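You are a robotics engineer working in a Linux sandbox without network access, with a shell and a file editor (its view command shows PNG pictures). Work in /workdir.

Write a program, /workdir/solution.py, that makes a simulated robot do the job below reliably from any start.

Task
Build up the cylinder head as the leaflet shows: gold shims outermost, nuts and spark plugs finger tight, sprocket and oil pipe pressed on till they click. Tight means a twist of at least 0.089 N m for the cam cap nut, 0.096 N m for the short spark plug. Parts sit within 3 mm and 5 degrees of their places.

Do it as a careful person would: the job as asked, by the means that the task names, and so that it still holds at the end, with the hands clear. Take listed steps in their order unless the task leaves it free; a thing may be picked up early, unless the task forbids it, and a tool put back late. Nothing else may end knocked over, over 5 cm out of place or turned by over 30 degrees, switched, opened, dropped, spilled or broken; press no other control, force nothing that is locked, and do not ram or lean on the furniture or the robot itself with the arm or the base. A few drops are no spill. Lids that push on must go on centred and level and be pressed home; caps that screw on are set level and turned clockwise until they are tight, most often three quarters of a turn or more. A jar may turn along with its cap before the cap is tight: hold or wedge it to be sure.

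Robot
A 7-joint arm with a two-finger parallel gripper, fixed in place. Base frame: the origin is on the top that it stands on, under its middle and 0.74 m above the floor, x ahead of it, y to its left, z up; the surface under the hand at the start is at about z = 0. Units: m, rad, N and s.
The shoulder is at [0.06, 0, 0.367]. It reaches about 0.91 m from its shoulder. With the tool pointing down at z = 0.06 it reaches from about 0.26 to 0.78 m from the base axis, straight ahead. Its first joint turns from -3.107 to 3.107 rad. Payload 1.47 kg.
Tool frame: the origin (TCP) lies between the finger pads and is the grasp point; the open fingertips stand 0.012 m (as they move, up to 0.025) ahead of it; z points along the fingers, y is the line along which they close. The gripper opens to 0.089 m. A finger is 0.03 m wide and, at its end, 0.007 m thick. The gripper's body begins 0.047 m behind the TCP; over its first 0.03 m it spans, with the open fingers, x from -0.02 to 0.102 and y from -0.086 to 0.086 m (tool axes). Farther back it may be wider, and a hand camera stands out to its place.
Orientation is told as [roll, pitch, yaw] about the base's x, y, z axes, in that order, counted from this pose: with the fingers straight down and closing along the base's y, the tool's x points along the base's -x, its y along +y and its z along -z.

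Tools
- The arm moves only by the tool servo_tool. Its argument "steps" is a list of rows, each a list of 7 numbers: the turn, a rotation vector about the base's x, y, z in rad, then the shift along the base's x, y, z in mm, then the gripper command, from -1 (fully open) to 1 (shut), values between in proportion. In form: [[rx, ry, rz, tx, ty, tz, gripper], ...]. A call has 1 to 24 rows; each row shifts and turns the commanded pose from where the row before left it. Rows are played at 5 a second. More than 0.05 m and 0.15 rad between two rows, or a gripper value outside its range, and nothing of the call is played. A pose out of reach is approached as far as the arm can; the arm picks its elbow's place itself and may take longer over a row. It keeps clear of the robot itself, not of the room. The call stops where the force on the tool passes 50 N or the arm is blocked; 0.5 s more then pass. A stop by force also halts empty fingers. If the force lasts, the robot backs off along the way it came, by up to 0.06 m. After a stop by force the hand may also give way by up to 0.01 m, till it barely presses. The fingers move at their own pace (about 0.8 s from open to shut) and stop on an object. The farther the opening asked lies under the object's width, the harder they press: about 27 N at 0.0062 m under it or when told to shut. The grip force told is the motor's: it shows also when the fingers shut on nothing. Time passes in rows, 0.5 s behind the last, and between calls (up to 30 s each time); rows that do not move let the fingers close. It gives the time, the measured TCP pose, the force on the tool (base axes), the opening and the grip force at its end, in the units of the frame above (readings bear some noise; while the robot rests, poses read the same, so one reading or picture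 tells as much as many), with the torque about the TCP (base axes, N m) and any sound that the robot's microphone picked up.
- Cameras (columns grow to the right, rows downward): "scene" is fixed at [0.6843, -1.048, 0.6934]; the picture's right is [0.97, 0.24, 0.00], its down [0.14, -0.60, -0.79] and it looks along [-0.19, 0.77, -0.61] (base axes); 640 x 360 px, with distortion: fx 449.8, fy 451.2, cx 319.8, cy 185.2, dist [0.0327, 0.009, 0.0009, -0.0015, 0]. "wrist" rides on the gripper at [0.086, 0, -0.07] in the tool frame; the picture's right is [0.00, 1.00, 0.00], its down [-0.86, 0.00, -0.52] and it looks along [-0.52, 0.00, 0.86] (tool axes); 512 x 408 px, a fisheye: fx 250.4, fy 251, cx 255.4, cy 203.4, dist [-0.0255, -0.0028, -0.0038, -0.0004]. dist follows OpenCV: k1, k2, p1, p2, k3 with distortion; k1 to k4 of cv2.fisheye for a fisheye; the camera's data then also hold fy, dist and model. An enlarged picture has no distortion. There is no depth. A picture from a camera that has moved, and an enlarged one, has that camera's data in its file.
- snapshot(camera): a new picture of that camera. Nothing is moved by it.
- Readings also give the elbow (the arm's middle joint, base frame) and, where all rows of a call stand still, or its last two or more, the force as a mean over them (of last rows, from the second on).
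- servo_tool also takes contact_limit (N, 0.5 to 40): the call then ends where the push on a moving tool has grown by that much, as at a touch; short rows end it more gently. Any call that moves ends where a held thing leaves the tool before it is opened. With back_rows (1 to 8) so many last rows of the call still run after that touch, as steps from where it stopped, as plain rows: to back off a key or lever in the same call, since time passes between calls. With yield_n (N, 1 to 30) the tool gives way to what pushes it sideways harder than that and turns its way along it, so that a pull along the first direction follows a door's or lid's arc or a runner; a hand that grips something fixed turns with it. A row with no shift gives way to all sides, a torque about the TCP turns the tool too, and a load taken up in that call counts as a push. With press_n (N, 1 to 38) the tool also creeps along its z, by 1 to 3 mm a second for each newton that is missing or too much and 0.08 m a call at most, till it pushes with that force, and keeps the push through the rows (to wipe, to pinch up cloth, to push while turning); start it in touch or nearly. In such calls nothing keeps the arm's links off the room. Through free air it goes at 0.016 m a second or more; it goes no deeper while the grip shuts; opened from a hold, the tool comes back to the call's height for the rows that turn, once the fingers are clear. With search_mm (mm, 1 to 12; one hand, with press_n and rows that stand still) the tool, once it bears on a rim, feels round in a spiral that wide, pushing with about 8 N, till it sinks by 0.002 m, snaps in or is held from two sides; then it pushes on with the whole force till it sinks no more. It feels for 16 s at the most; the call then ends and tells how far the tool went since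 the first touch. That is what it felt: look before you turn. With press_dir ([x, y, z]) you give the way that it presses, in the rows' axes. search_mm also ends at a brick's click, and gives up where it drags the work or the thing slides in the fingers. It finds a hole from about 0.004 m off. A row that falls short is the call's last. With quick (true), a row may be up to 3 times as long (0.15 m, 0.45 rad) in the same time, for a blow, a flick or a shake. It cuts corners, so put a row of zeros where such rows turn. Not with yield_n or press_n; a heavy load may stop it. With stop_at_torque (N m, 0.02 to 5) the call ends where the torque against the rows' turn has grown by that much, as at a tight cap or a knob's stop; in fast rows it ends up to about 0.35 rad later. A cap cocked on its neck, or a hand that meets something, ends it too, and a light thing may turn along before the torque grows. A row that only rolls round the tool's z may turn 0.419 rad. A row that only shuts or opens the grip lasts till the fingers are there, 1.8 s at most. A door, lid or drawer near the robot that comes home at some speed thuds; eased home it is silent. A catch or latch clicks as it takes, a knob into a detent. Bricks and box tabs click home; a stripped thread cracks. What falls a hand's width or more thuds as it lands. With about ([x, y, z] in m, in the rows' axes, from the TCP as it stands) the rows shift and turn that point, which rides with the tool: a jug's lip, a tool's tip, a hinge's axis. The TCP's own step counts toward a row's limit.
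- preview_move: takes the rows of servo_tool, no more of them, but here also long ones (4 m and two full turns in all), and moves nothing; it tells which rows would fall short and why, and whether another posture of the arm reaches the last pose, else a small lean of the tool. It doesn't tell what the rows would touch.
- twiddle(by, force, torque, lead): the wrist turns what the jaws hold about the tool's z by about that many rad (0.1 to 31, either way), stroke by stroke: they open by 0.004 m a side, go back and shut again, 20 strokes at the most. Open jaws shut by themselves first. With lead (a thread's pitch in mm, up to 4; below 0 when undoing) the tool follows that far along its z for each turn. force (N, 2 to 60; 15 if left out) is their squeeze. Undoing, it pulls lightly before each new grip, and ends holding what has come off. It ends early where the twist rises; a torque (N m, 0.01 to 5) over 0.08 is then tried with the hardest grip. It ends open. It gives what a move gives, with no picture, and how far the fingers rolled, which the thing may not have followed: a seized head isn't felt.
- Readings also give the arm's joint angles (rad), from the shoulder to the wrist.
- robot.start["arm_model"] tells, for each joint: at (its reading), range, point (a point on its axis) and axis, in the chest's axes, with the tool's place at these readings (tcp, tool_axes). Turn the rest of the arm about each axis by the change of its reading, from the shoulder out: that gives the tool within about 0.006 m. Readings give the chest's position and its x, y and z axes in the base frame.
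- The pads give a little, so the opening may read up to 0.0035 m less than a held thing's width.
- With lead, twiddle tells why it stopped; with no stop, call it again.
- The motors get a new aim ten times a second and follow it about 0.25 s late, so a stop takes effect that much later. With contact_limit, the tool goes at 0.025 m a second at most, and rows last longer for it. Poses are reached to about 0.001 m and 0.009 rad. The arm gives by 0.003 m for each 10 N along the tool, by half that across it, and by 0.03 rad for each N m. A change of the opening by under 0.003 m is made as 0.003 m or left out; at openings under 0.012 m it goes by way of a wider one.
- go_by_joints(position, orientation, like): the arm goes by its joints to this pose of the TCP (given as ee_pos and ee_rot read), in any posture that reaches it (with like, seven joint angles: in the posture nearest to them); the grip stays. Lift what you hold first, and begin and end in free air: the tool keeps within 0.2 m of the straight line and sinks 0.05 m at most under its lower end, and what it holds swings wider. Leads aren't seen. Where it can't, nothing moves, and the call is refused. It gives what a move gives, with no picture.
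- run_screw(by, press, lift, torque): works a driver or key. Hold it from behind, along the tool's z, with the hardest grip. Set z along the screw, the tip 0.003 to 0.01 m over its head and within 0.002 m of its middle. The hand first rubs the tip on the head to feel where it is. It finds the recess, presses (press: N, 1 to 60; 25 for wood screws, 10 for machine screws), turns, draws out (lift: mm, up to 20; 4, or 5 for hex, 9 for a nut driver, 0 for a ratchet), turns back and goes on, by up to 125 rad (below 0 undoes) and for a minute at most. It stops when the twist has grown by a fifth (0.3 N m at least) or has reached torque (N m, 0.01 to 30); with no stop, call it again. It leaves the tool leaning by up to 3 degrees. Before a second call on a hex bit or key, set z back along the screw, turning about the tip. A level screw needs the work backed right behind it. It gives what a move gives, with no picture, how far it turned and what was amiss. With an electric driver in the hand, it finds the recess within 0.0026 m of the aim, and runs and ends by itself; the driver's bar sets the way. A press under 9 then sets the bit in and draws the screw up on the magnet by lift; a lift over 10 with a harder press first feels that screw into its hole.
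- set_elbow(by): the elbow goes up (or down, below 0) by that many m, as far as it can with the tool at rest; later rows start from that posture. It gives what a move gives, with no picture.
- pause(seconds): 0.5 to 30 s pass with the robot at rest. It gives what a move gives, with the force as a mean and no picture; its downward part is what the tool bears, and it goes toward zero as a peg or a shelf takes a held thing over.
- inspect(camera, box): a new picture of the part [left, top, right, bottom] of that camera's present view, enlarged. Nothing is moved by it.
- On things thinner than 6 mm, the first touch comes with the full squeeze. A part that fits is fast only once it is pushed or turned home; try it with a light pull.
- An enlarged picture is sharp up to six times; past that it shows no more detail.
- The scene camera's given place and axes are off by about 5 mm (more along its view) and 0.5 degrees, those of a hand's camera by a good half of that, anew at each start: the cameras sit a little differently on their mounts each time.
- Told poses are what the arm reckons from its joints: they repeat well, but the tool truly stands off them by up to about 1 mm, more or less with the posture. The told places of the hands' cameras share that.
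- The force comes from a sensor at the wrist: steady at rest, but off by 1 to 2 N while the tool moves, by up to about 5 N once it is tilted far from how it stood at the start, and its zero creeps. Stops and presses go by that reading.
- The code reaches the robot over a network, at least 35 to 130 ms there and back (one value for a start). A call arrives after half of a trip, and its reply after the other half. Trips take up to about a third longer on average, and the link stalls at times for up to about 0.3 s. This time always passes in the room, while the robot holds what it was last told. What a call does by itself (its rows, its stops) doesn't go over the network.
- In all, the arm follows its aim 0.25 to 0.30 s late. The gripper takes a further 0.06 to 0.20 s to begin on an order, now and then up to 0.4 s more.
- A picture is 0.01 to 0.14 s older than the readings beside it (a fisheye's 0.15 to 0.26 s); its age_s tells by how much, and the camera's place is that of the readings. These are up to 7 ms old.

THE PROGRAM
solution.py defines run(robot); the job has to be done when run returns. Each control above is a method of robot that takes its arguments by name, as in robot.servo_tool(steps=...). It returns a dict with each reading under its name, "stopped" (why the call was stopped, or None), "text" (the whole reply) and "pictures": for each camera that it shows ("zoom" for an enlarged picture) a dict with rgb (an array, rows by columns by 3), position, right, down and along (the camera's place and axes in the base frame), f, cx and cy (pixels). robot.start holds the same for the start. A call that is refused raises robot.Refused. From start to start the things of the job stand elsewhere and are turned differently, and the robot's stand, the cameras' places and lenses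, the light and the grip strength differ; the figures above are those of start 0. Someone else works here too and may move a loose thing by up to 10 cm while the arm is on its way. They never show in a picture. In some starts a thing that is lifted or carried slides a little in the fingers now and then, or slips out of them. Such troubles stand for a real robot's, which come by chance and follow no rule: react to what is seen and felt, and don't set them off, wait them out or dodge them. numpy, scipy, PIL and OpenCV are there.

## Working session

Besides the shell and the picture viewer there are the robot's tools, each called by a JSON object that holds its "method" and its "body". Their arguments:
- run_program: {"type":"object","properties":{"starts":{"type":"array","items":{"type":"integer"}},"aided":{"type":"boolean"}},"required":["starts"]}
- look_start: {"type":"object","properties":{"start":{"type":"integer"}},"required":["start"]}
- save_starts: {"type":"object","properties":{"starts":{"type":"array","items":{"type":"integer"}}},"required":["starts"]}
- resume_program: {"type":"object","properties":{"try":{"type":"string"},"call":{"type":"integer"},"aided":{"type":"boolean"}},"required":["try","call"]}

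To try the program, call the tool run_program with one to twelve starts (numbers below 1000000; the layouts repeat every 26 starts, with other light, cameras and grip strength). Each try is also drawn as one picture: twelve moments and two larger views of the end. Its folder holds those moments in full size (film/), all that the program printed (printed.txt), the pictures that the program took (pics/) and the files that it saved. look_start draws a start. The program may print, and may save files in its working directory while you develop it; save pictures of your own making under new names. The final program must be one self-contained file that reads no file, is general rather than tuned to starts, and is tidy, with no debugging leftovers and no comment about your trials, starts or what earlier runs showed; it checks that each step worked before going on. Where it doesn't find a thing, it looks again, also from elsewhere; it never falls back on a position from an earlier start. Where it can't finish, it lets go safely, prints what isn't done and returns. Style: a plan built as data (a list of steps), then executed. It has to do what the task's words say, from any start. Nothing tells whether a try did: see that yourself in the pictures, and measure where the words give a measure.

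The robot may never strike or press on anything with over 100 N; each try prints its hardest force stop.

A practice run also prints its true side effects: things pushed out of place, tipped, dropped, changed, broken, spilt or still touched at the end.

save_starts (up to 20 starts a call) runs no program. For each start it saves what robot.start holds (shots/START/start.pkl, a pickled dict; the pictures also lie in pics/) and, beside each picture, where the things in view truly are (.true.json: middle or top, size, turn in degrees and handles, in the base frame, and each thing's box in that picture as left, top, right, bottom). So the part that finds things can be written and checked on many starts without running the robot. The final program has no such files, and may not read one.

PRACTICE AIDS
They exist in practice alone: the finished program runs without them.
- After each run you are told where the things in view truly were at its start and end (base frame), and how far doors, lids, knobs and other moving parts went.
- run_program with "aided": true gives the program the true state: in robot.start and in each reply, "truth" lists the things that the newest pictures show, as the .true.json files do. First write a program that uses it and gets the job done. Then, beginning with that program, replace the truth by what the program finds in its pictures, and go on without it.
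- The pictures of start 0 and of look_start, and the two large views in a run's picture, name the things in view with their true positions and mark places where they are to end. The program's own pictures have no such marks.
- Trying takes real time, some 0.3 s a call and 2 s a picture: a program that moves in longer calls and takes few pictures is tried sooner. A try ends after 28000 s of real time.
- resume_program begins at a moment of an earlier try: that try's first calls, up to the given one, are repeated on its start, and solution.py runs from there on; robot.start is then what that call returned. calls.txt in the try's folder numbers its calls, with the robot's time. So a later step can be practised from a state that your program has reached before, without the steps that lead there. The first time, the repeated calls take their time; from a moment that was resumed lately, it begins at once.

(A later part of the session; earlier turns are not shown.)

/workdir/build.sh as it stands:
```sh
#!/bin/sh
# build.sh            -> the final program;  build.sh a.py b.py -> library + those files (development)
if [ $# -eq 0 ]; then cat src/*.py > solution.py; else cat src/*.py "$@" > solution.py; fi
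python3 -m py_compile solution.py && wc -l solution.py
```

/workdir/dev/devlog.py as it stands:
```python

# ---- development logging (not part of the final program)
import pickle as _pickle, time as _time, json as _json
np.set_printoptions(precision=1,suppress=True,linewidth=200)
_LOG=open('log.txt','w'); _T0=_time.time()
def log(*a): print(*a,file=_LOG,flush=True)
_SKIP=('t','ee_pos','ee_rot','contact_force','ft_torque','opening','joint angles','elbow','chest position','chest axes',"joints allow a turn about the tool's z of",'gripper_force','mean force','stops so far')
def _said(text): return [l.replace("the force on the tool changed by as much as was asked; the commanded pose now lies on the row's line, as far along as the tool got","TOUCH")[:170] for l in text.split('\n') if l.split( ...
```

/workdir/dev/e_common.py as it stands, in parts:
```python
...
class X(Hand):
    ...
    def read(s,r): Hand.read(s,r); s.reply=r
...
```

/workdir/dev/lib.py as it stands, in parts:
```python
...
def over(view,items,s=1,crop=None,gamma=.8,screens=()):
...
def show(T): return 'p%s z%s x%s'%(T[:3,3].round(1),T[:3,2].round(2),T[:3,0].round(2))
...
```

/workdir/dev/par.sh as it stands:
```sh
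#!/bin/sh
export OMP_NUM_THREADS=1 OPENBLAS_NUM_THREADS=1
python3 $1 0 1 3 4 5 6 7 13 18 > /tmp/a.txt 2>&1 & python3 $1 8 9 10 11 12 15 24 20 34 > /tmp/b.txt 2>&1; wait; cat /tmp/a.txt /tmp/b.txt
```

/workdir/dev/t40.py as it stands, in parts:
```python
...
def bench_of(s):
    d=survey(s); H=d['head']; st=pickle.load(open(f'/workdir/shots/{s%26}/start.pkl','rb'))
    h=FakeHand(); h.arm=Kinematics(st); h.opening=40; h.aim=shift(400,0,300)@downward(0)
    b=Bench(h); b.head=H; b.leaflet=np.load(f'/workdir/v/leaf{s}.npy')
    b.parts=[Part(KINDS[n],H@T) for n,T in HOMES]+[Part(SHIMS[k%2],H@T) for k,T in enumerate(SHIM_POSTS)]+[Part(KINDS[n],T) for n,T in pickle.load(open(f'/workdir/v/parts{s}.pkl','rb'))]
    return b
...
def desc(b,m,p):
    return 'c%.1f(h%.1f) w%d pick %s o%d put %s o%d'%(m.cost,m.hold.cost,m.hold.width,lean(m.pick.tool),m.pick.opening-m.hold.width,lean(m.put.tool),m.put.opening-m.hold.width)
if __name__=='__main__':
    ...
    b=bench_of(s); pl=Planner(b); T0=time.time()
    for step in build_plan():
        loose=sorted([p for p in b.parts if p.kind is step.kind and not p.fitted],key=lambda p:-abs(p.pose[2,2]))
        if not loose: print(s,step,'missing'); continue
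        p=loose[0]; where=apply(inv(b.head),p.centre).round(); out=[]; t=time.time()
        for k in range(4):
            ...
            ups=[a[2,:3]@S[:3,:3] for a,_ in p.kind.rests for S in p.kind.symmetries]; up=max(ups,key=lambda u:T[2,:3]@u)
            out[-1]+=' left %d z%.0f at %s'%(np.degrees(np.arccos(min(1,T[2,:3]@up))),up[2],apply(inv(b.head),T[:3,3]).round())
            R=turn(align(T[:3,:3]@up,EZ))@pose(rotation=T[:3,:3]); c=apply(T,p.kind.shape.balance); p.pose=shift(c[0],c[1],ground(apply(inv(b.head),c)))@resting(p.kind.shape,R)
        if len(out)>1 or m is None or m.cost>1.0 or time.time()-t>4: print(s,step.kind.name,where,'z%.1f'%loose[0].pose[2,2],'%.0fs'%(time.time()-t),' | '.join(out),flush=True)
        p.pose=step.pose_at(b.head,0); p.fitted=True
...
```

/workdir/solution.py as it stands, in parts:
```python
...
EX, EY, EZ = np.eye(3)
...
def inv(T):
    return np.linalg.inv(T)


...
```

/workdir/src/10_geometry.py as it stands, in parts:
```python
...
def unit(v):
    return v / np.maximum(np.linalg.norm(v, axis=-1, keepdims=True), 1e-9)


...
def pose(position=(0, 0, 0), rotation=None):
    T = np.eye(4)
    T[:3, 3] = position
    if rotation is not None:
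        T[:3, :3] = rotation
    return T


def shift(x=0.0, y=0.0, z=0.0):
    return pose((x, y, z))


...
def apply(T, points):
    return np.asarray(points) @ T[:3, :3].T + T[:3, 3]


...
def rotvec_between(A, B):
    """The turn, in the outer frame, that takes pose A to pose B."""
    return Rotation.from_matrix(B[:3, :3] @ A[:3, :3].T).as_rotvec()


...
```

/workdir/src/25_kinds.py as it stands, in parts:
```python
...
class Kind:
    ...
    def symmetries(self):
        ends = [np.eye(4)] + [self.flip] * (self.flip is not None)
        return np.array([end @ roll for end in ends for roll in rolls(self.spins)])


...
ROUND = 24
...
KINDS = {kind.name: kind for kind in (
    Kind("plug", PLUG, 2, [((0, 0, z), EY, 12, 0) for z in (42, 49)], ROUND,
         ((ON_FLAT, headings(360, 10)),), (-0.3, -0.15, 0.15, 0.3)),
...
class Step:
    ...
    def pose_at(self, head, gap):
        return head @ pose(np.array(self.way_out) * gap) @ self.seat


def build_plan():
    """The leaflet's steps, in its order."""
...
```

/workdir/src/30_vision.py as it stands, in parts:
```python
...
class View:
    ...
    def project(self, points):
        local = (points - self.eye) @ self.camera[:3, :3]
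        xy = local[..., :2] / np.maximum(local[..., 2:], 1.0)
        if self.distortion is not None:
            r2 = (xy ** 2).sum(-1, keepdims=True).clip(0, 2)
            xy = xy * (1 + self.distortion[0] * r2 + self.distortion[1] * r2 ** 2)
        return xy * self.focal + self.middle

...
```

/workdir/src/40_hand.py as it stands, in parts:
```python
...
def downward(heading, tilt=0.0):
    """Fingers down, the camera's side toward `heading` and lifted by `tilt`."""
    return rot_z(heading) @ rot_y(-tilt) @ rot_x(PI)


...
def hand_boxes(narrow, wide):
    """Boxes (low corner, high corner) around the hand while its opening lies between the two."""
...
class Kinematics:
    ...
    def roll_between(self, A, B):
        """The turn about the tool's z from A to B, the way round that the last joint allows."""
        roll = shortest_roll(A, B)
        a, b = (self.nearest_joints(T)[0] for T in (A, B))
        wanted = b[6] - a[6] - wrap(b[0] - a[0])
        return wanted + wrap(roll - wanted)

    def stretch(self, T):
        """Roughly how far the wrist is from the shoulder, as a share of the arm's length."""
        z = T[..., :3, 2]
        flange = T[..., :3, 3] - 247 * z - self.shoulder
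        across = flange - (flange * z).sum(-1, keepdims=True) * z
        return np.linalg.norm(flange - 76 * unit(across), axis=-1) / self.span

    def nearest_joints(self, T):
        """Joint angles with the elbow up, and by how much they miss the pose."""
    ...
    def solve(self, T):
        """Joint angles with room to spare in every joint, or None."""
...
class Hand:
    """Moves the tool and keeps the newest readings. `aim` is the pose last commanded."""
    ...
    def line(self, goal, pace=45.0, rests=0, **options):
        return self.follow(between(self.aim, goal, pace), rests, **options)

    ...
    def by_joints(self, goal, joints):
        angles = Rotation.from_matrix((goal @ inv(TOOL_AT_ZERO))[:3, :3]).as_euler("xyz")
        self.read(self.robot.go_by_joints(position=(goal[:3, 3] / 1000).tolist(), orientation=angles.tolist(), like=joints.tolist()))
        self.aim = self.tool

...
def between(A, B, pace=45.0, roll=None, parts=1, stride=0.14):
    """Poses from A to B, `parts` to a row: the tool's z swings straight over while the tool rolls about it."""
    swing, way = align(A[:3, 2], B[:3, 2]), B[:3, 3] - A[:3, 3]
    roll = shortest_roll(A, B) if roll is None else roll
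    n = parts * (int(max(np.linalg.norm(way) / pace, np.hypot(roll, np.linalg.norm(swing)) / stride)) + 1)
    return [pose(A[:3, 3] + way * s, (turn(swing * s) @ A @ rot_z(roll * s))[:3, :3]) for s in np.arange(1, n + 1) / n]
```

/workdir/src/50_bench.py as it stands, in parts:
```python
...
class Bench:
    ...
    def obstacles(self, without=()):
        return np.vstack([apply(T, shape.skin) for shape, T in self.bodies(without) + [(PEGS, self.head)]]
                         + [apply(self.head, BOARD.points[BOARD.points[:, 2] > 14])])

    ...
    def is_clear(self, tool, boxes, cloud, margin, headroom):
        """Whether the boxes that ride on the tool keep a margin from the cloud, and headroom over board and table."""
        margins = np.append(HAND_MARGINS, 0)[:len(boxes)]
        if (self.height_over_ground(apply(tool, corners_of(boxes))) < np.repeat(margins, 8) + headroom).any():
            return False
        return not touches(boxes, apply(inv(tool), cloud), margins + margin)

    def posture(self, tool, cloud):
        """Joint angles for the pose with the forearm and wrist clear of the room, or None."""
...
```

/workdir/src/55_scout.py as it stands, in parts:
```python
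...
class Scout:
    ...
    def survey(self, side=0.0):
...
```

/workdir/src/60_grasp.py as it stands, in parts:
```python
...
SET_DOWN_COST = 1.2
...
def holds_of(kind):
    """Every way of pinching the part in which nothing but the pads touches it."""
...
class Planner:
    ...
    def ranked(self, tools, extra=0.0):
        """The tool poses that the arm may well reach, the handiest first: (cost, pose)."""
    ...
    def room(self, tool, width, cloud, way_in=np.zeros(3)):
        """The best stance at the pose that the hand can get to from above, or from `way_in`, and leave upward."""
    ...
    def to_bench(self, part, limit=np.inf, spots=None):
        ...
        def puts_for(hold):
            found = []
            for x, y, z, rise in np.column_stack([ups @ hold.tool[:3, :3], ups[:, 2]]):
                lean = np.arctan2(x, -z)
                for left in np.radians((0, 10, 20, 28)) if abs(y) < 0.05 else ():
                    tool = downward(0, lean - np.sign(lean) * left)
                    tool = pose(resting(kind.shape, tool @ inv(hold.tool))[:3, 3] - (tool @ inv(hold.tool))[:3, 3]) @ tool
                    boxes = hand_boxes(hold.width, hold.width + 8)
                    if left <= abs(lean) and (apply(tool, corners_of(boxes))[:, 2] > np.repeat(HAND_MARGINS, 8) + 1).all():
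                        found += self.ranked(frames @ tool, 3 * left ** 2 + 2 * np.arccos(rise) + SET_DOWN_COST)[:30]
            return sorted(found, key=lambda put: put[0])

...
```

```bash
cd /workdir; python3 - <<'EOF'
def sub(f,a,b,n=1):
    s=open(f).read(); assert a in s,(f,a); open(f,'w').write(s.replace(a,b) if n==0 else s.replace(a,b,n))
sub('src/25_kinds.py','''[((0, 0, z), EY, 12, 0) for z in (42, 49)], ROUND,''','''[((0, 0, 42), EY, 12, 0), ((0, 0, 49), EY, 12, 0), ((0, 0, 58), EY, 10.6, 0.4), ((0, 0, 7), EY, 13.6, 1),
                           ((0, 0, 25), EY, 23, 1), ((0, 0, 36), EZ, 74, 1.2)], ROUND,''')
sub('src/60_grasp.py',"3 * left ** 2 + 2 * np.arccos(rise) + SET_DOWN_COST","3 * left ** 2 + 4 * np.arccos(rise) + SET_DOWN_COST")
sub('dev/t40.py',"if len(out)>1 or m is None or m.cost>1.0 or time.time()-t>4:","if len(out)>1 or m is None or m.cost>1.9 or time.time()-t>6 or (m.cost>.9 and 'shim' not in p.kind.name and p.kind.name!='plug'):")
sub('dev/t40.py',"    for step in build_plan():","    for step in build_plan():\n        pass")
sub('dev/t40.py',"p=loose[0]; where","p=loose[0]; z0=p.pose[2,2]; where")
sub('dev/t40.py',"'z%.1f'%loose[0].pose[2,2]","'z%.1f'%z0")
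sub('dev/t40.py',"return 'c%.1f(h%.1f) w%d pick %s o%d put %s o%d'%(m.cost,m.hold.cost,m.hold.width,","return 'c%.1f w%d %s o%d>%s o%d'%(m.cost,m.hold.width,")
sub('dev/t40.py',"""' left %d z%.0f at %s'%(np.degrees(np.arccos(min(1,T[2,:3]@up))),up[2],apply(inv(b.head),T[:3,3]).round())""","""' L%d z%.0f (%d,%d)'%(np.degrees(np.arccos(min(1,T[2,:3]@up))),up[2],*apply(inv(b.head),T[:3,3])[:2])""")
sub('dev/t40.py',"where=apply(inv(b.head),p.centre).round()","where='(%d,%d,%d)'%tuple(apply(inv(b.head),p.centre))")
EOF
cd dev; time ./par.sh t40.py
```

```text
0 tappet (-308,-141,11) z1.0 2s down c2.4 w27 30/0 o8>20/0 o10 L10 z1 (-203,125) | seat c0.1 w27 0/0 o10>0/0 o10
0 nut (-38,98,21) z1.0 2s down c3.9 w15 -10/0 o8>-9/0 o10 L0 z1 (-189,109) | seat c0.0 w13 0/0 o10>0/0 o10
0 spacer (225,3,35) z0.0 2s seat c0.9 w28 0/0 o10>0/0 o8
0 plug (199,139,25) z0.0 5s down c7.5 w12 0/0 o10>0/0 o10 L0 z0 (403,-73) | seat c1.7 w12 -30/0 o10>59/0 o10
0 total 30s
1 cap (-158,17,24) z1.0 1s seat c1.3 w18 0/0 o8>0/0 o10
1 nut (-334,19,21) z1.0 1s down c1.3 w13 10/0 o10>10/0 o10 L0 z1 (-219,125) | seat c0.0 w13 0/0 o10>0/0 o10
1 nut (119,-134,6) z-0.0 1s down c3.9 w15 0/0 o10>61/0 o10 L28 z1 (409,-96) | seat c0.0 w13 0/0 o10>0/0 o10
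1 nut (-351,58,6) z-0.0 1s down c8.7 w15 20/0 o10>20/0 o10 L0 z0 (-214,128) | down c3.6 w15 49/0 o10>-12/0 o10 L28 z1 (-222,123) | seat c0.0 w13 0/0 o10>0/0 o10
1 spacer (225,3,35) z0.0 1s seat c0.9 w28 0/0 o10>0/0 o8
1 plug (305,-142,9) z-0.1 15s down c8.9 w74 0/-4 o10>0/0 o10 L0 z0 (436,27) | down c7.6 w12 0/0 o10>0/0 o10 L0 z0 (402,-66) | seat c4.1 w23 60/15 o5>-29/0 o10
1 total 35s
3 tappet (-55,93,26) z1.0 4s seat c1.4 w27 0/0 o5>0/0 o10
3 tappet (-367,109,13) z-0.0 2s down c2.5 w27 40/0 o10>-30/0 o10 L19 z1 (-251,212) | seat c0.1 w27 0/0 o10>0/0 o10
3 cap (-261,-150,14) z1.0 1s seat c2.2 w18 27/3 o10>40/0 o8
3 cap (-127,-142,20) z0.9 2s seat c1.2 w18 -8/6 o10>10/0 o10
3 nut (46,-113,21) z1.0 1s down c1.6 w13 0/0 o8>0/0 o10 L0 z1 (-205,125) | seat c0.0 w13 0/0 o10>0/0 o10
3 spacer (225,3,35) z0.0 1s seat c0.9 w28 0/0 o10>0/0 o8
3 plug (154,-31,24) z0.1 0s seat c2.0 w10 -26/0 o10>59/0 o10
3 plug (139,-98,23) z0.0 0s seat c2.0 w12 58/0 o10>-29/0 o10
3 total 25s
4 cap (-326,177,18) z0.9 2s seat c1.1 w18 10/0 o10>-9/0 o10
4 spacer (225,3,35) z0.0 1s seat c1.2 w28 9/0 o8>9/0 o8
4 plug (164,93,26) z0.0 9s down c7.5 w12 2/0 o10>0/0 o10 L0 z0 (116,138) | seat c3.9 w23 -30/0 o10>59/0 o5
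4 plug (260,-115,22) z-0.0 0s NONE
4 total 34s
5 cap (-88,197,9) z-0.0 2s down c7.5 w64 0/0 o10>0/0 o10 L0 z0 (-400,-78) | down c2.9 w64 60/0 o10>-9/0 o10 L19 z1 (-400,-72) | seat c0.1 w64 0/0 o10>0/0 o10
5 nut (-350,69,6) z1.0 1s down c1.6 w13 0/0 o10>0/0 o10 L0 z1 (-384,5) | seat c0.0 w13 0/0 o10>0/0 o10
5 nut (130,27,21) z1.0 1s down c2.4 w13 40/0 o8>30/0 o10 L9 z1 (-190,-98) | seat c0.0 w13 0/0 o10>0/0 o10
5 spacer (225,3,35) z0.0 0s seat c1.4 w28 20/0 o8>20/0 o8
5 sprocket (290,3,48) z0.0 0s seat c0.9 w55 30/0 o10>30/0 o10
5 plug (183,61,24) z0.0 8s down c7.6 w12 11/0 o10>9/0 o10 L0 z0 (-218,148) | seat c2.5 w23 -30/0 o10>59/0 o10
5 plug at (50, -64) missing
5 total 29s
6 tappet (-366,-140,13) z-0.0 2s down c2.5 w27 -20/0 o10>50/0 o10 L19 z1 (-444,-97) | seat c0.1 w27 0/0 o10>0/0 o10
6 cap (-386,133,9) z-1.0 9s down c14.3 w18 -9/0 o10>0/0 o10 L9 z-1 (-429,-68) | down c13.9 w64 0/0 o10>0/0 o10 L0 z-1 (-430,-69) | down c13.8 w64 0/0 o10>0/0 o10 L0 z-1 (-430,-69) | down c13.8 w64 0/0 o10>0/0 o10 L0 z-1 (-430,-69)
6 cap (16,214,9) z-1.0 11s down c9.4 w64 -10/0 o10>52/0 o10 L27 z0 (-456,-63) | down c7.5 w64 0/0 o10>0/0 o10 L0 z0 (-397,-1) | down c7.5 w64 0/0 o10>0/0 o10 L0 z0 (-427,-61) | down c7.5 w64 0/0 o10>0/0 o10 L0 z0 (-427,-61)
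6 nut (41,-137,6) z0.0 3s down c8.3 w15 0/0 o10>0/0 o10 L0 z0 (133,111) | down c8.1 w15 0/0 o10>0/0 o10 L0 z0 (-191,-93) | down c3.6 w15 50/0 o10>-12/0 o10 L28 z1 (-430,-102) | seat c0.0 w13 0/0 o10>0/0 o10
6 nut (-286,182,6) z0.0 5s down c10.2 w15 -29/0 o5>-20/0 o10 L10 z0 (-431,-76) | down c8.1 w15 0/0 o10>0/0 o10 L0 z0 (-428,-63) | down c8.1 w15 0/0 o10>0/0 o10 L0 z0 (-428,-63) | down c8.1 w15 0/0 o10>0/0 o10 L0 z0 (-428,-63)
6 nut at (50, 23) missing
6 plug (286,-107,24) z0.1 5s down c9.6 w13 4/0 o8>0/0 o10 L0 z0 (-452,-73) | seat c1.5 w12 -30/0 o10>59/0 o10
6 plug (-27,-144,8) z-0.0 5s down c8.9 w12 0/-14 o5>0/0 o10 L0 z0 (-452,-73) | seat c1.5 w12 -30/0 o10>59/0 o10
6 total 54s
7 tappet (-35,86,26) z1.0 4s seat c1.0 w27 0/0 o8>0/0 o10
7 tappet (48,83,26) z1.0 4s seat c0.9 w27 19/0 o10>19/0 o8
7 tappet (-272,-99,27) z1.0 5s seat c1.0 w27 10/0 o10>10/0 o8
7 gold shim (-305,-26,25) z1.0 3s down c1.4 w22 10/0 o10>0/0 o10 L10 z1 (-144,215) | seat c1.0 w22 0/0 o10>0/0 o5
7 nut (132,183,6) z1.0 1s down c1.6 w13 0/0 o10>0/0 o10 L0 z1 (-130,140) | seat c0.0 w13 0/0 o10>0/0 o10
7 nut (-361,57,6) z1.0 1s down c1.6 w13 19/0 o10>9/0 o10 L10 z1 (-129,140) | seat c0.0 w13 0/0 o10>0/0 o10
7 nut (-351,92,6) z-0.0 3s down c8.7 w15 19/0 o10>20/0 o10 L0 z0 (-139,128) | down c8.1 w15 0/0 o10>0/0 o10 L0 z0 (-139,128) | down c8.1 w15 0/0 o10>0/0 o10 L0 z0 (-139,128) | down c8.1 w15 0/0 o10>0/0 o10 L0 z0 (-139,128)
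7 spacer (225,3,35) z0.0 1s seat c1.0 w28 0/0 o10>0/0 o8
7 plug (193,-13,24) z0.0 0s seat c2.2 w10 -27/0 o8>59/0 o10
7 plug (151,-69,25) z0.0 0s seat c2.5 w10 -29/0 o8>59/0 o10
7 total 32s
13 tappet (-290,-151,13) z-0.0 0s NONE
13 tappet (70,-153,13) z0.0 2s down c2.4 w27 -19/0 o10>60/0 o10 L10 z1 (380,-98) | seat c0.1 w27 0/0 o10>0/0 o10
13 gold shim (-305,-26,25) z1.0 3s down c1.5 w22 10/0 o10>0/0 o10 L10 z1 (-279,215) | seat c1.0 w22 0/0 o10>0/0 o5
13 cap (-221,-143,9) z-0.0 1s down c8.4 w64 19/0 o8>20/0 o10 L0 z0 (-286,247) | down c2.9 w64 -9/0 o10>52/0 o10 L27 z1 (-231,126) | seat c0.1 w64 0/0 o10>0/0 o10
13 nut (-356,20,6) z1.0 1s down c2.0 w13 20/0 o8>9/0 o10 L10 z1 (-129,125) | seat c0.0 w13 0/0 o10>0/0 o10
13 nut at (50, 23) missing
13 spacer (225,3,35) z0.0 1s seat c1.0 w28 0/0 o10>0/0 o8
13 plug (136,49,26) z0.0 6s down c9.6 w13 1/14 o8>0/0 o10 L0 z0 (402,-73) | seat c1.5 w12 -30/0 o10>59/0 o10
13 plug (182,-7,24) z-0.0 1s seat c3.4 w10 -31/0 o5>59/0 o10
13 total 26s
18 tappet (-304,-119,27) z1.0 6s down c1.7 w27 30/0 o10>20/0 o10 L10 z1 (380,-98) | seat c0.1 w27 0/0 o10>0/0 o10
18 gold shim (-305,-26,25) z1.0 3s down c1.7 w22 10/0 o10>0/0 o10 L10 z1 (-204,95) | seat c1.0 w22 0/0 o10>0/0 o5
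18 nut (-375,3,6) z1.0 0s down c2.1 w13 30/0 o10>20/0 o10 L10 z1 (-173,110) | seat c0.0 w13 0/0 o10>0/0 o10
18 nut (-317,79,21) z1.0 1s down c1.4 w13 9/0 o10>10/0 o10 L0 z1 (-175,110) | seat c0.0 w13 0/0 o10>0/0 o10
18 nut (-96,-142,6) z1.0 1s down c1.3 w13 0/0 o10>0/0 o10 L0 z1 (-204,95) | seat c0.0 w13 0/0 o10>0/0 o10
18 spacer (225,3,35) z0.0 1s seat c1.0 w28 0/0 o10>0/0 o8
18 plug (169,-109,25) z0.0 5s seat c2.7 w23 57/0 o10>-29/0 o10
18 plug (167,95,26) z0.0 5s seat c3.8 w23 -28/0 o10>59/0 o5
18 total 32s
8 tappet (-256,-161,13) z0.0 1s down c2.5 w27 49/0 o10>-30/0 o10 L10 z1 (380,-26) | seat c0.1 w27 0/0 o10>0/0 o10
8 tappet (-116,-163,13) z0.0 1s down c2.5 w27 39/0 o10>-30/0 o10 L19 z1 (380,-27) | seat c0.1 w27 0/0 o10>0/0 o10
8 tappet (-1,-157,13) z0.0 3s down c3.2 w27 -9/-15 o10>52/0 o10 L27 z1 (438,-81) | seat c0.1 w27 0/0 o10>0/0 o10
8 nut (-364,2,6) z1.0 1s down c1.5 w13 19/0 o10>19/0 o10 L0 z1 (-310,140) | seat c0.0 w13 0/0 o10>0/0 o10
8 spacer (225,3,35) z0.0 2s seat c0.9 w28 0/0 o10>0/0 o8
8 plug (210,-117,24) z-0.0 11s down c8.7 w74 0/-1 o10>0/0 o10 L0 z0 (433,33) | down c7.6 w12 0/0 o10>0/0 o10 L0 z0 (396,103) | seat c1.5 w12 -30/0 o10>59/0 o10
8 plug (178,-15,23) z-0.0 5s down c8.1 w12 29/0 o10>20/0 o10 L9 z0 (426,28) | seat c1.5 w12 -30/0 o10>59/0 o10
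8 total 37s
9 cap (-246,-159,8) z0.0 1s down c2.7 w64 -9/0 o10>60/0 o10 L19 z1 (-400,-97) | seat c0.1 w64 0/0 o10>0/0 o10
9 plug (262,144,24) z-0.0 5s seat c3.1 w10 -30/-13 o8>59/0 o10
9 plug (366,-76,10) z0.0 0s NONE
9 total 23s
10 tappet (-353,-87,11) z1.0 1s seat c1.3 w27 20/0 o10>19/0 o8
10 tappet (-51,83,27) z1.0 5s seat c1.1 w27 0/0 o5>0/0 o10
10 tappet (-160,-155,13) z0.0 2s down c3.3 w27 -9/14 o10>52/0 o10 L27 z1 (379,-96) | seat c0.1 w27 0/0 o10>0/0 o10
10 nut (-237,-125,21) z1.0 1s down c1.4 w13 9/0 o10>10/0 o10 L0 z1 (-310,110) | seat c0.0 w13 0/0 o10>0/0 o10
10 nut (-272,21,21) z1.0 0s seat c1.6 w15 0/0 o5>0/0 o10
10 nut (-272,194,6) z0.0 1s down c4.9 w15 0/0 o5>61/0 o10 L28 z1 (-262,140) | seat c0.0 w13 0/0 o10>0/0 o10
10 spacer (225,3,35) z0.0 1s seat c0.9 w28 0/0 o10>0/0 o8
10 plug (217,194,9) z-0.0 14s down c10.1 w13 -8/-2 o5>-10/0 o10 L0 z0 (468,26) | down c7.5 w12 0/0 o10>0/0 o10 L0 z0 (453,-18) | down c7.5 w12 0/0 o10>0/0 o10 L0 z0 (453,-3) | down c7.5 w12 0/0 o10>0/0 o10 L0 z0 (453,11)
10 plug (189,54,25) z-0.0 0s seat c2.2 w10 -30/-1 o10>59/0 o10
10 total 37s
11 tappet (-267,201,13) z-0.0 2s down c2.4 w27 -30/0 o10>49/0 o10 L10 z1 (-459,-38) | seat c0.1 w27 0/0 o10>0/0 o10
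11 tappet (-70,203,13) z0.0 2s NONE
11 nut (-23,181,6) z1.0 1s down c2.2 w15 0/0 o10>0/0 o10 L0 z1 (-189,-100) | seat c0.0 w13 0/0 o10>0/0 o10
11 nut (56,158,21) z1.0 1s down c1.7 w13 0/0 o10>0/0 o10 L0 z1 (-189,-100) | seat c0.0 w13 0/0 o10>0/0 o10
11 plug (-6,-143,10) z-0.0 0s seat c2.5 w12 60/-14 o8>-29/0 o10
11 total 19s
12 plug (286,120,28) z0.2 6s down c10.5 w74 -3/8 o5>0/0 o10 L0 z0 (-373,-77) | seat c1.6 w12 59/0 o10>-29/0 o10
12 plug (276,-115,25) z0.0 3s NONE
12 total 25s
15 tappet (-84,-159,13) z0.0 2s down c2.7 w27 -19/0 o8>60/0 o10 L10 z1 (-385,-98) | seat c0.1 w27 0/0 o10>0/0 o10
15 tappet (-277,-162,13) z-0.0 3s down c2.4 w27 -20/0 o10>60/0 o10 L10 z1 (-385,-98) | seat c0.2 w27 0/0 o10>0/0 o10
15 nut (-356,95,6) z1.0 1s down c1.5 w13 -9/0 o10>-9/0 o10 L0 z1 (-385,-39) | seat c0.0 w13 0/0 o10>0/0 o10
15 spacer (225,3,35) z0.0 0s seat c1.2 w28 20/0 o8>20/0 o8
15 plug (108,-130,18) z0.4 17s down c8.0 w12 8/0 o10>19/0 o10 L10 z0 (-414,-66) | down c7.5 w12 0/0 o10>0/0 o10 L0 z0 (-414,-67) | down c7.5 w12 0/0 o10>0/0 o10 L0 z0 (-414,-67) | down c7.5 w12 0/0 o10>0/0 o10 L0 z0 (-414,-67)
15 plug (224,130,23) z-0.0 4s down c8.8 w13 -1/0 o10>0/0 o10 L0 z0 (-400,-42) | seat c1.5 w12 -30/0 o10>59/0 o10
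15 total 40s
24 tappet (-141,195,13) z-0.0 2s down c3.0 w27 -10/0 o8>52/0 o10 L27 z1 (-291,141) | seat c0.1 w27 0/0 o10>0/0 o10
24 tappet (-150,-155,13) z-0.0 1s down c3.4 w27 0/14 o10>61/0 o10 L28 z1 (380,-96) | seat c0.1 w27 0/0 o10>0/0 o10
24 cap (36,94,24) z1.0 2s NONE
24 cap (-282,-133,21) z0.9 1s seat c1.9 w18 19/4 o10>40/0 o8
24 nut (-318,22,21) z1.0 0s seat c1.0 w15 0/0 o8>0/0 o10
24 plug (107,83,24) z-0.0 5s down c8.5 w12 28/0 o8>20/0 o10 L9 z0 (-125,144) | seat c1.5 w12 -30/0 o10>59/0 o10
24 plug (154,32,25) z0.0 0s seat c2.1 w10 -29/0 o10>59/0 o10
24 total 26s
20 tappet (-48,-159,13) z-0.0 1s down c3.1 w27 0/0 o10>61/0 o10 L28 z1 (-444,-96) | seat c0.1 w27 0/0 o10>0/0 o10
20 cap (-306,-149,8) z-0.0 1s down c2.8 w64 -10/0 o10>52/0 o10 L27 z1 (-398,-96) | seat c0.1 w64 0/0 o10>0/0 o10
20 nut (-288,34,21) z1.0 0s seat c0.9 w15 0/0 o8>0/0 o10
20 nut (-121,-6,21) z1.0 1s down c2.2 w13 -10/0 o8>-9/0 o10 L0 z1 (-370,-69) | seat c0.0 w13 0/0 o10>0/0 o10
20 nut (-357,42,6) z1.0 1s down c1.4 w13 0/0 o10>0/0 o10 L0 z1 (-190,-99) | seat c0.0 w13 0/0 o10>0/0 o10
20 nut (89,94,21) z1.0 0s seat c1.8 w15 0/0 o5>0/0 o10
20 plug (137,56,25) z0.0 6s down c9.2 w74 -24/1 o10>4/0 o10 L0 z0 (-388,-17) | seat c1.5 w12 -30/0 o10>59/0 o10
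20 plug (102,-129,24) z0.0 5s down c7.6 w12 0/1 o10>0/0 o10 L0 z0 (-452,-58) | seat c1.5 w12 -30/0 o10>59/0 o10
20 total 31s
34 tappet (-3,-158,13) z0.0 3s down c2.8 w27 -19/0 o8>50/0 o10 L19 z1 (438,-97) | seat c0.1 w27 0/0 o10>0/0 o10
34 tappet (-258,-163,13) z-0.0 1s down c2.5 w27 50/0 o10>-30/0 o10 L10 z1 (380,-26) | seat c0.1 w27 0/0 o10>0/0 o10
34 tappet (-118,-162,13) z-0.0 2s down c2.5 w27 50/0 o10>-30/0 o10 L10 z1 (380,-26) | seat c0.1 w27 0/0 o10>0/0 o10
34 nut (-364,3,6) z1.0 1s down c1.5 w13 19/0 o10>19/0 o10 L0 z1 (-309,140) | seat c0.0 w13 0/0 o10>0/0 o10
34 spacer (225,3,35) z0.0 1s seat c0.9 w28 0/0 o10>0/0 o8
34 plug (208,-119,26) z-0.0 19s down c8.7 w74 0/-1 o10>0/0 o10 L0 z0 (436,-33) | down c7.6 w12 0/0 o10>0/0 o10 L0 z0 (468,-63) | down c7.5 w12 0/0 o10>0/0 o10 L0 z0 (468,-48) | down c7.5 w12 0/0 o10>0/0 o10 L0 z0 (468,-33)
34 plug (177,-15,24) z-0.0 5s down c8.1 w12 28/0 o10>20/0 o10 L9 z0 (426,28) | seat c1.5 w12 -30/0 o10>59/0 o10
34 total 45s
real	4m59.224s
user	9m38.209s
sys	0m1.784s
```

```bash
cd /workdir; cat > dev/t41.py <<'EOF'
from t40 import *
from collections import Counter
CASES=[(4,'plug',(260,-115)),(9,'plug',(366,-76)),(12,'plug',(276,-115)),(13,'tappet',(-290,-151)),(11,'tappet',(-70,203)),(24,'cap',(36,94))]
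def prepared(s,n,uv):
    b=bench_of(s); p=min([p for p in b.parts if p.kind.name==n],key=lambda p:np.linalg.norm(apply(inv(b.head),p.centre)[:2]-uv))
    for step in build_plan():
        if step.kind is p.kind: break
        q=[q for q in b.parts if q.kind is step.kind and not q.fitted]
        if q: q[0].pose=step.pose_at(b.head,0); q[0].fitted=True
    return b,p
if __name__=='__main__':
  ims=[]
  for s,n,uv in CASES:
    b,p=prepared(s,n,uv); pl=Planner(b); cloud=b.obstacles([p]); C=Counter(); Hi=inv(b.head)
    for h in holds_of(p.kind):
        for c,T in pl.ranked(p.pose@p.kind.symmetries@h.tool):
            C['ranked']+=1; boxes=hand_boxes(h.width,h.width+5)
            if not b.is_clear(T,boxes,cloud[:1],.3,.3): continue
            C['ground']+=1
            if not pl.room(T,h.width,cloud): continue
            C['room']+=1
            if b.arm.solve(T) is None: continue
            C['ik']+=1
            if b.posture(T,cloud) is not None: C['posture']+=1
    print(s,n,show(Hi@p.pose),'r',np.linalg.norm((p.centre-b.arm.shoulder)[:2]).round(),'outward',(Hi[:3,:3]@unit((p.centre-b.arm.shoulder)*(1,1,0))).round(2),dict(C),'leaf',show(Hi@b.leaflet))
    d=survey(s); v=min([v for v in d['views'] if v.tag=='survey'],key=lambda v:np.linalg.norm(v.project(p.centre)-256))
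    ims.append(over(v,[(p.kind.shape,p.pose)],crop=(p.centre,90,500)))
  cv2.imwrite('/workdir/v/a.png',np.vstack([np.hstack(ims[:3]),np.hstack(ims[3:])]))
EOF
cd dev; OMP_NUM_THREADS=1 python3 t41.py
```

```text
4 plug p[ 225.6 -123.6   22.9] z[ 0.97  0.23 -0.02] x[-0.13  0.48 -0.87] r 816.0 outward [ 0.72 -0.69  0.  ] {'ranked': 158} leaf p[ 65.6 262.8   4.9] z[-0.01  0.03  1.  ] x[0.97 0.23 0.  ]
9 plug p[ 379.2 -110.6   10.4] z[-0.35  0.94  0.  ] x[-0.47 -0.17 -0.87] r 817.0 outward [ 0.86 -0.52  0.  ] {'ranked': 399, 'ground': 5} leaf p[ 97.8 250.7   5.7] z[-0.01  0.03  1.  ] x[0.97 0.24 0.  ]
12 plug p[ 240.3 -115.3   25.4] z[ 1. -0.  0.] x[ 0.    0.5  -0.87] r 775.0 outward [ 0.73 -0.69  0.  ] {'ranked': 683, 'ground': 121} leaf p[174.1 159.4  20.4] z[0.   0.09 1.  ] x[ 0.97 -0.22  0.02]
13 tappet p[-302.3 -150.1   13.5] z[ 0.99 -0.1  -0.  ] x[ 0.05  0.5  -0.87] r 788.0 outward [-0.77 -0.63  0.  ] {'ranked': 414} leaf p[-104.8  270.5    6.4] z[0.01 0.03 1.  ] x[ 0.94 -0.35 -0.  ]
11 tappet p[-82.  203.2  13.5] z[1.   0.04 0.  ] x[-0.02  0.5  -0.87] r 325.0 outward [ 0.8 -0.6  0. ] {'ranked': 1695, 'ground': 422} leaf p[ 66.  238.2   4.6] z[-0.    0.03  1.  ] x[0.99 0.11 0.  ]
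24 cap p[36.9 94.7 15. ] z[0. 0. 1.] x[ 0.98 -0.2  -0.  ] r 398.0 outward [-0.46 -0.89  0.  ] {'ranked': 716, 'ground': 332, 'room': 1} leaf p[-107.6  246.7   -2.3] z[-0.    0.01  1.  ] x[ 1.   -0.04  0.  ]
```

View /workdir/v/a.png

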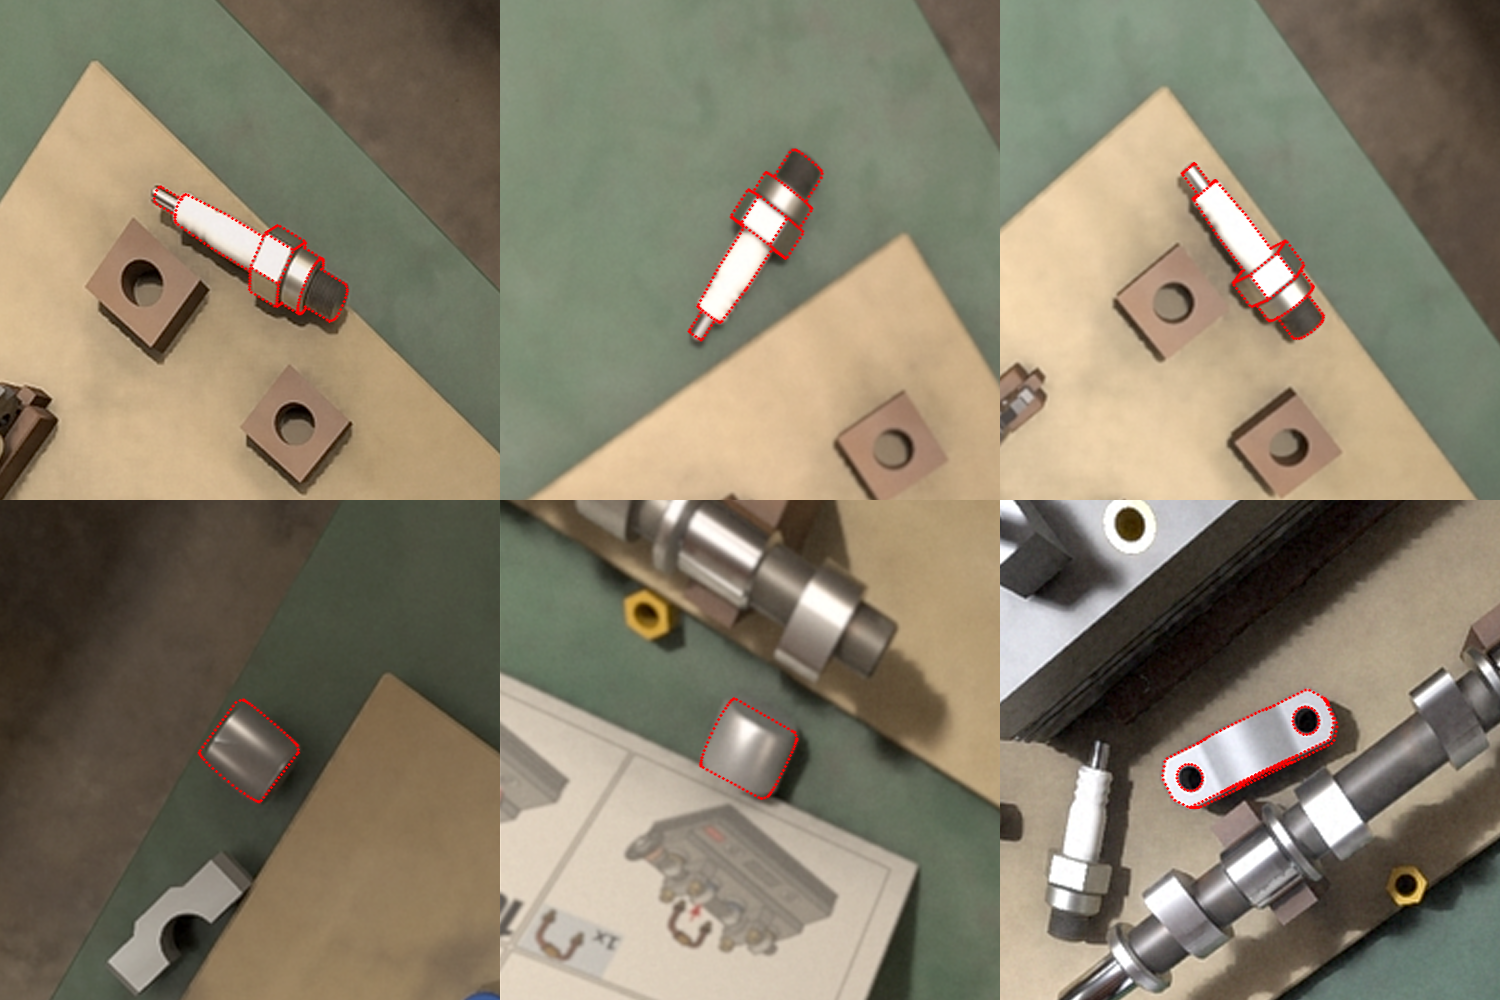

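```bash
cd /workdir; cat > dev/e6.py <<'EOF'

def run(robot):
    hand=Hand(robot); arm=hand.arm
    T=shift(450,0,300)@downward(0); hand.by_joints(T,arm.solve(T)); log(hand.joints)
    def prev(G):
        rows=[]; A=hand.aim
        for B in between(A,G,400,roll=arm.roll_between(A,G),stride=.4):
            rows.append([*map(float,rotvec_between(A,B)),*map(float,B[:3,3]-A[:3,3]),-1]); A=B
        return robot.preview_move(steps=rows)['text']
    for lean,head in ((0,0),(.6,0),(.9,.6)):
        for st in (.98,.99,.997,1.003):
            r=600
            while arm.stretch(shift(60+r,0,30)@downward(head,lean))<st: r+=1
            G=shift(60+r,0,30)@downward(head,lean); q,miss=arm.nearest_joints(G)
            log(lean,head,st,r,q,round(miss,1),prev(G)[:330].replace('\n',' | '))
    for side in (2.7,2.9,3.0,3.1):
        G=shift(460,0,100)@downward(side); q,miss=arm.nearest_joints(G); log('side',side,q,prev(G)[:330].replace('\n',' | '))
    # real moves, high above the table
    for lean,head,st in ((.6,0,.99),(.6,0,.997),(.9,.6,.997)):
        r=600
        while arm.stretch(shift(60+r,0,200)@downward(head,lean))<st: r+=1
        G=shift(60+r,0,200)@downward(head,lean); ok=hand.line(G,rests=1); log('real',lean,head,st,ok,hand.tool[:3,3]-G[:3,3],rotvec_between(hand.tool,G)*57,hand.joints*57,_said(hand.text))
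        hand.line(shift(x=-20)@G)
    hand.line(T)
    for side in (1.5,2.7,2.9,3.0,3.1):
        G=shift(450,0,300)@downward(side); ok=hand.line(G,rests=1); log('real side',side,ok,rotvec_between(hand.tool,G)*57,hand.joints*57,_said(hand.text))
EOF
./build.sh dev/devlog.py dev/e6.py
```

```text
1337 solution.py
```

{"method": "run_program", "body": {"starts": [4]}}

```text
start 4: the program ran to its end; ended at 26 s after 29 calls; force stops 0; side effects: none; picture: runs/018_start4/film.png
truly, at the start (base frame, m): bucket tappet middle [0.651, 0.262, 0.012], turned 166.0 degrees; gold valve shim middle [0.535, 0.025, 0.025], turned 90.0 degrees; bucket tappet middle [0.352, 0.223, 0.027], turned -157.0 degrees; blue valve shim middle [0.535, 0.072, 0.025], turned 90.0 degrees; bucket tappet middle [0.417, 0.361, 0.027], turned -21.0 degrees; blue valve shim middle [0.535, 0.166, 0.025], turned 90.0 degrees; bucket tappet middle [0.413, 0.248, 0.027], turned -91.0 degrees; gold valve shim middle [0.535, 0.119, 0.025], turned 90.0 degrees; twin camshaft middle [0.377, 0.349, 0.075], turned -124.0 degrees; cam bearing cap middle [0.33, 0.004, 0.02], turned -123.0 degrees; cam bearing cap middle [0.395, 0.157, 0.025], turned -4.0 degrees; thrust spacer middle [0.505, 0.555, 0.035], turned -180.0 degrees; cam cap nut middle [0.504, 0.067, 0.022], turned 168.0 degrees; cam cap nut middle [0.475, 0.072, 0.022], turned 90.0 degrees; cam cap nut middle [0.354, 0.142, 0.022], turned 24.0 degrees; cam cap nut middle [0.351, 0.11, 0.022], turned -85.0 degrees
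truly, at the end (base frame, m): bucket tappet middle [0.651, 0.262, 0.012], turned 166.0 degrees; gold valve shim middle [0.535, 0.025, 0.025], turned 90.0 degrees; bucket tappet middle [0.352, 0.223, 0.027], turned -157.0 degrees; blue valve shim middle [0.535, 0.072, 0.025], turned 90.0 degrees; bucket tappet middle [0.417, 0.361, 0.027], turned -21.0 degrees; blue valve shim middle [0.535, 0.166, 0.025], turned 90.0 degrees; bucket tappet middle [0.413, 0.248, 0.027], turned -91.0 degrees; gold valve shim middle [0.535, 0.119, 0.025], turned 90.0 degrees; twin camshaft middle [0.377, 0.349, 0.075], turned -124.0 degrees; cam bearing cap middle [0.33, 0.004, 0.02], turned -123.0 degrees; cam bearing cap middle [0.395, 0.157, 0.025], turned -4.0 degrees; thrust spacer middle [0.505, 0.555, 0.035], turned -180.0 degrees; cam cap nut middle [0.504, 0.067, 0.022], turned 168.0 degrees; cam cap nut middle [0.475, 0.072, 0.022], turned 90.0 degrees; cam cap nut middle [0.354, 0.142, 0.022], turned 24.0 degrees; cam cap nut middle [0.351, 0.11, 0.022], turned -85.0 degrees
```

```bash
cd /workdir; cat runs/018_start4/log.txt
```

```text
[ 0.  -0.2 -0.   2.4 -0.   1.   0. ]
0 0 0.98 706 [-0.   1.3 -0.   0.8 -0.   1.   0. ] 0.0 every row is in reach
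0 0 0.99 713 [-0.   1.4 -0.   0.7 -0.   1.1  0. ] 0.1 every row is in reach
0 0 0.997 717 [-0.   1.5 -0.   0.5 -0.   1.1  0. ] 0.0 every row is in reach
0 0 1.003 721 [-0.   1.5  0.   0.4 -0.   1.2  0. ] 2.1 would fall short: row 2 (row 2: the arm is stretched; short by 0.003 m and 0.0 rad; no clear posture reaches the last pose from here; it does with the tool turned by [0.0, -0.262, 0.0] rad about the base axes)
0.6 0 0.98 814 [-0.   1.5 -0.   0.8 -0.   0.3  0. ] 0.1 every row is in reach
0.6 0 0.99 821 [-0.   1.5 -0.   0.7 -0.   0.4  0. ] 0.0 every row is in reach
0.6 0 0.997 825 [-0.   1.6 -0.   0.5 -0.   0.4  0. ] 0.0 every row is in reach
0.6 0 1.003 829 [-0.   1.7  0.   0.3 -0.   0.5  0. ] 2.6 every row is in reach
0.9 0.6 0.98 813 [-0.1  1.5  0.1  0.7  1.2  0.5 -1.7] 0.1 every row is in reach
0.9 0.6 0.99 820 [-0.1  1.6  0.1  0.6  1.1  0.5 -1.6] 0.2 every row is in reach
0.9 0.6 0.997 825 [-0.1  1.7  0.1  0.3  0.9  0.6 -1.4] 0.5 every row is in reach
0.9 0.6 1.003 829 [-0.1  1.8  0.1  0.2  0.9  0.6 -1.4] 4.4 every row is in reach
side 2.7 [-0.   0.3 -0.   2.5 -0.   0.4 -2.7] every row is in reach
side 2.9 [-0.   0.3 -0.   2.5 -0.   0.4 -2.9] every row is in reach
side 3.0 [-0.   0.3 -0.   2.5 -0.   0.4 -3. ] every row is in reach
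side 3.1 [-0.   0.3 -0.   2.5 -0.   0.4 -3.1] every row is in reach
real 0.6 0 0.99 True [ 0.1  1.3 -0.1] [-0.1 -0.1 -0.3] [ 0.4 71.8 -0.8 37.9  1.4 35.3 -0.8] []
real 0.6 0 0.997 True [-0.2  0.7 -0.3] [-0.1 -0.2 -0.3] [ 0.2 77.4 -0.8 27.5  1.3 40.1 -0.7] []
real 0.9 0.6 0.997 True [-0.2  1.2 -0.1] [ 0.2 -0.2 -0.3] [-13.7  83.   36.6  27.9   5.6  35.5 -58.7] []
real side 1.5 True [-0.  -0.1 -0. ] [-11.7 -13.5  11.3 134.8   3.1  57.6 -88. ] []
real side 2.7 True [ 0.  -0.  -0.2] [  -7.   -13.5    6.8  135.     1.9   57.4 -155.5] []
real side 2.9 True [ 0. -0. -0.] [  -5.6  -13.3    5.5  134.9    1.5   57.4 -166.3] []
real side 3.0 True [ 0.  -0.  -0.1] [  -4.9  -13.3    4.8  135.     1.3   57.4 -172.1] []
real side 3.1 True [ 0.   0.1 -0.3] [   9.9  -13.5   -9.2  134.9   -2.6   57.4 -174.6] []
```

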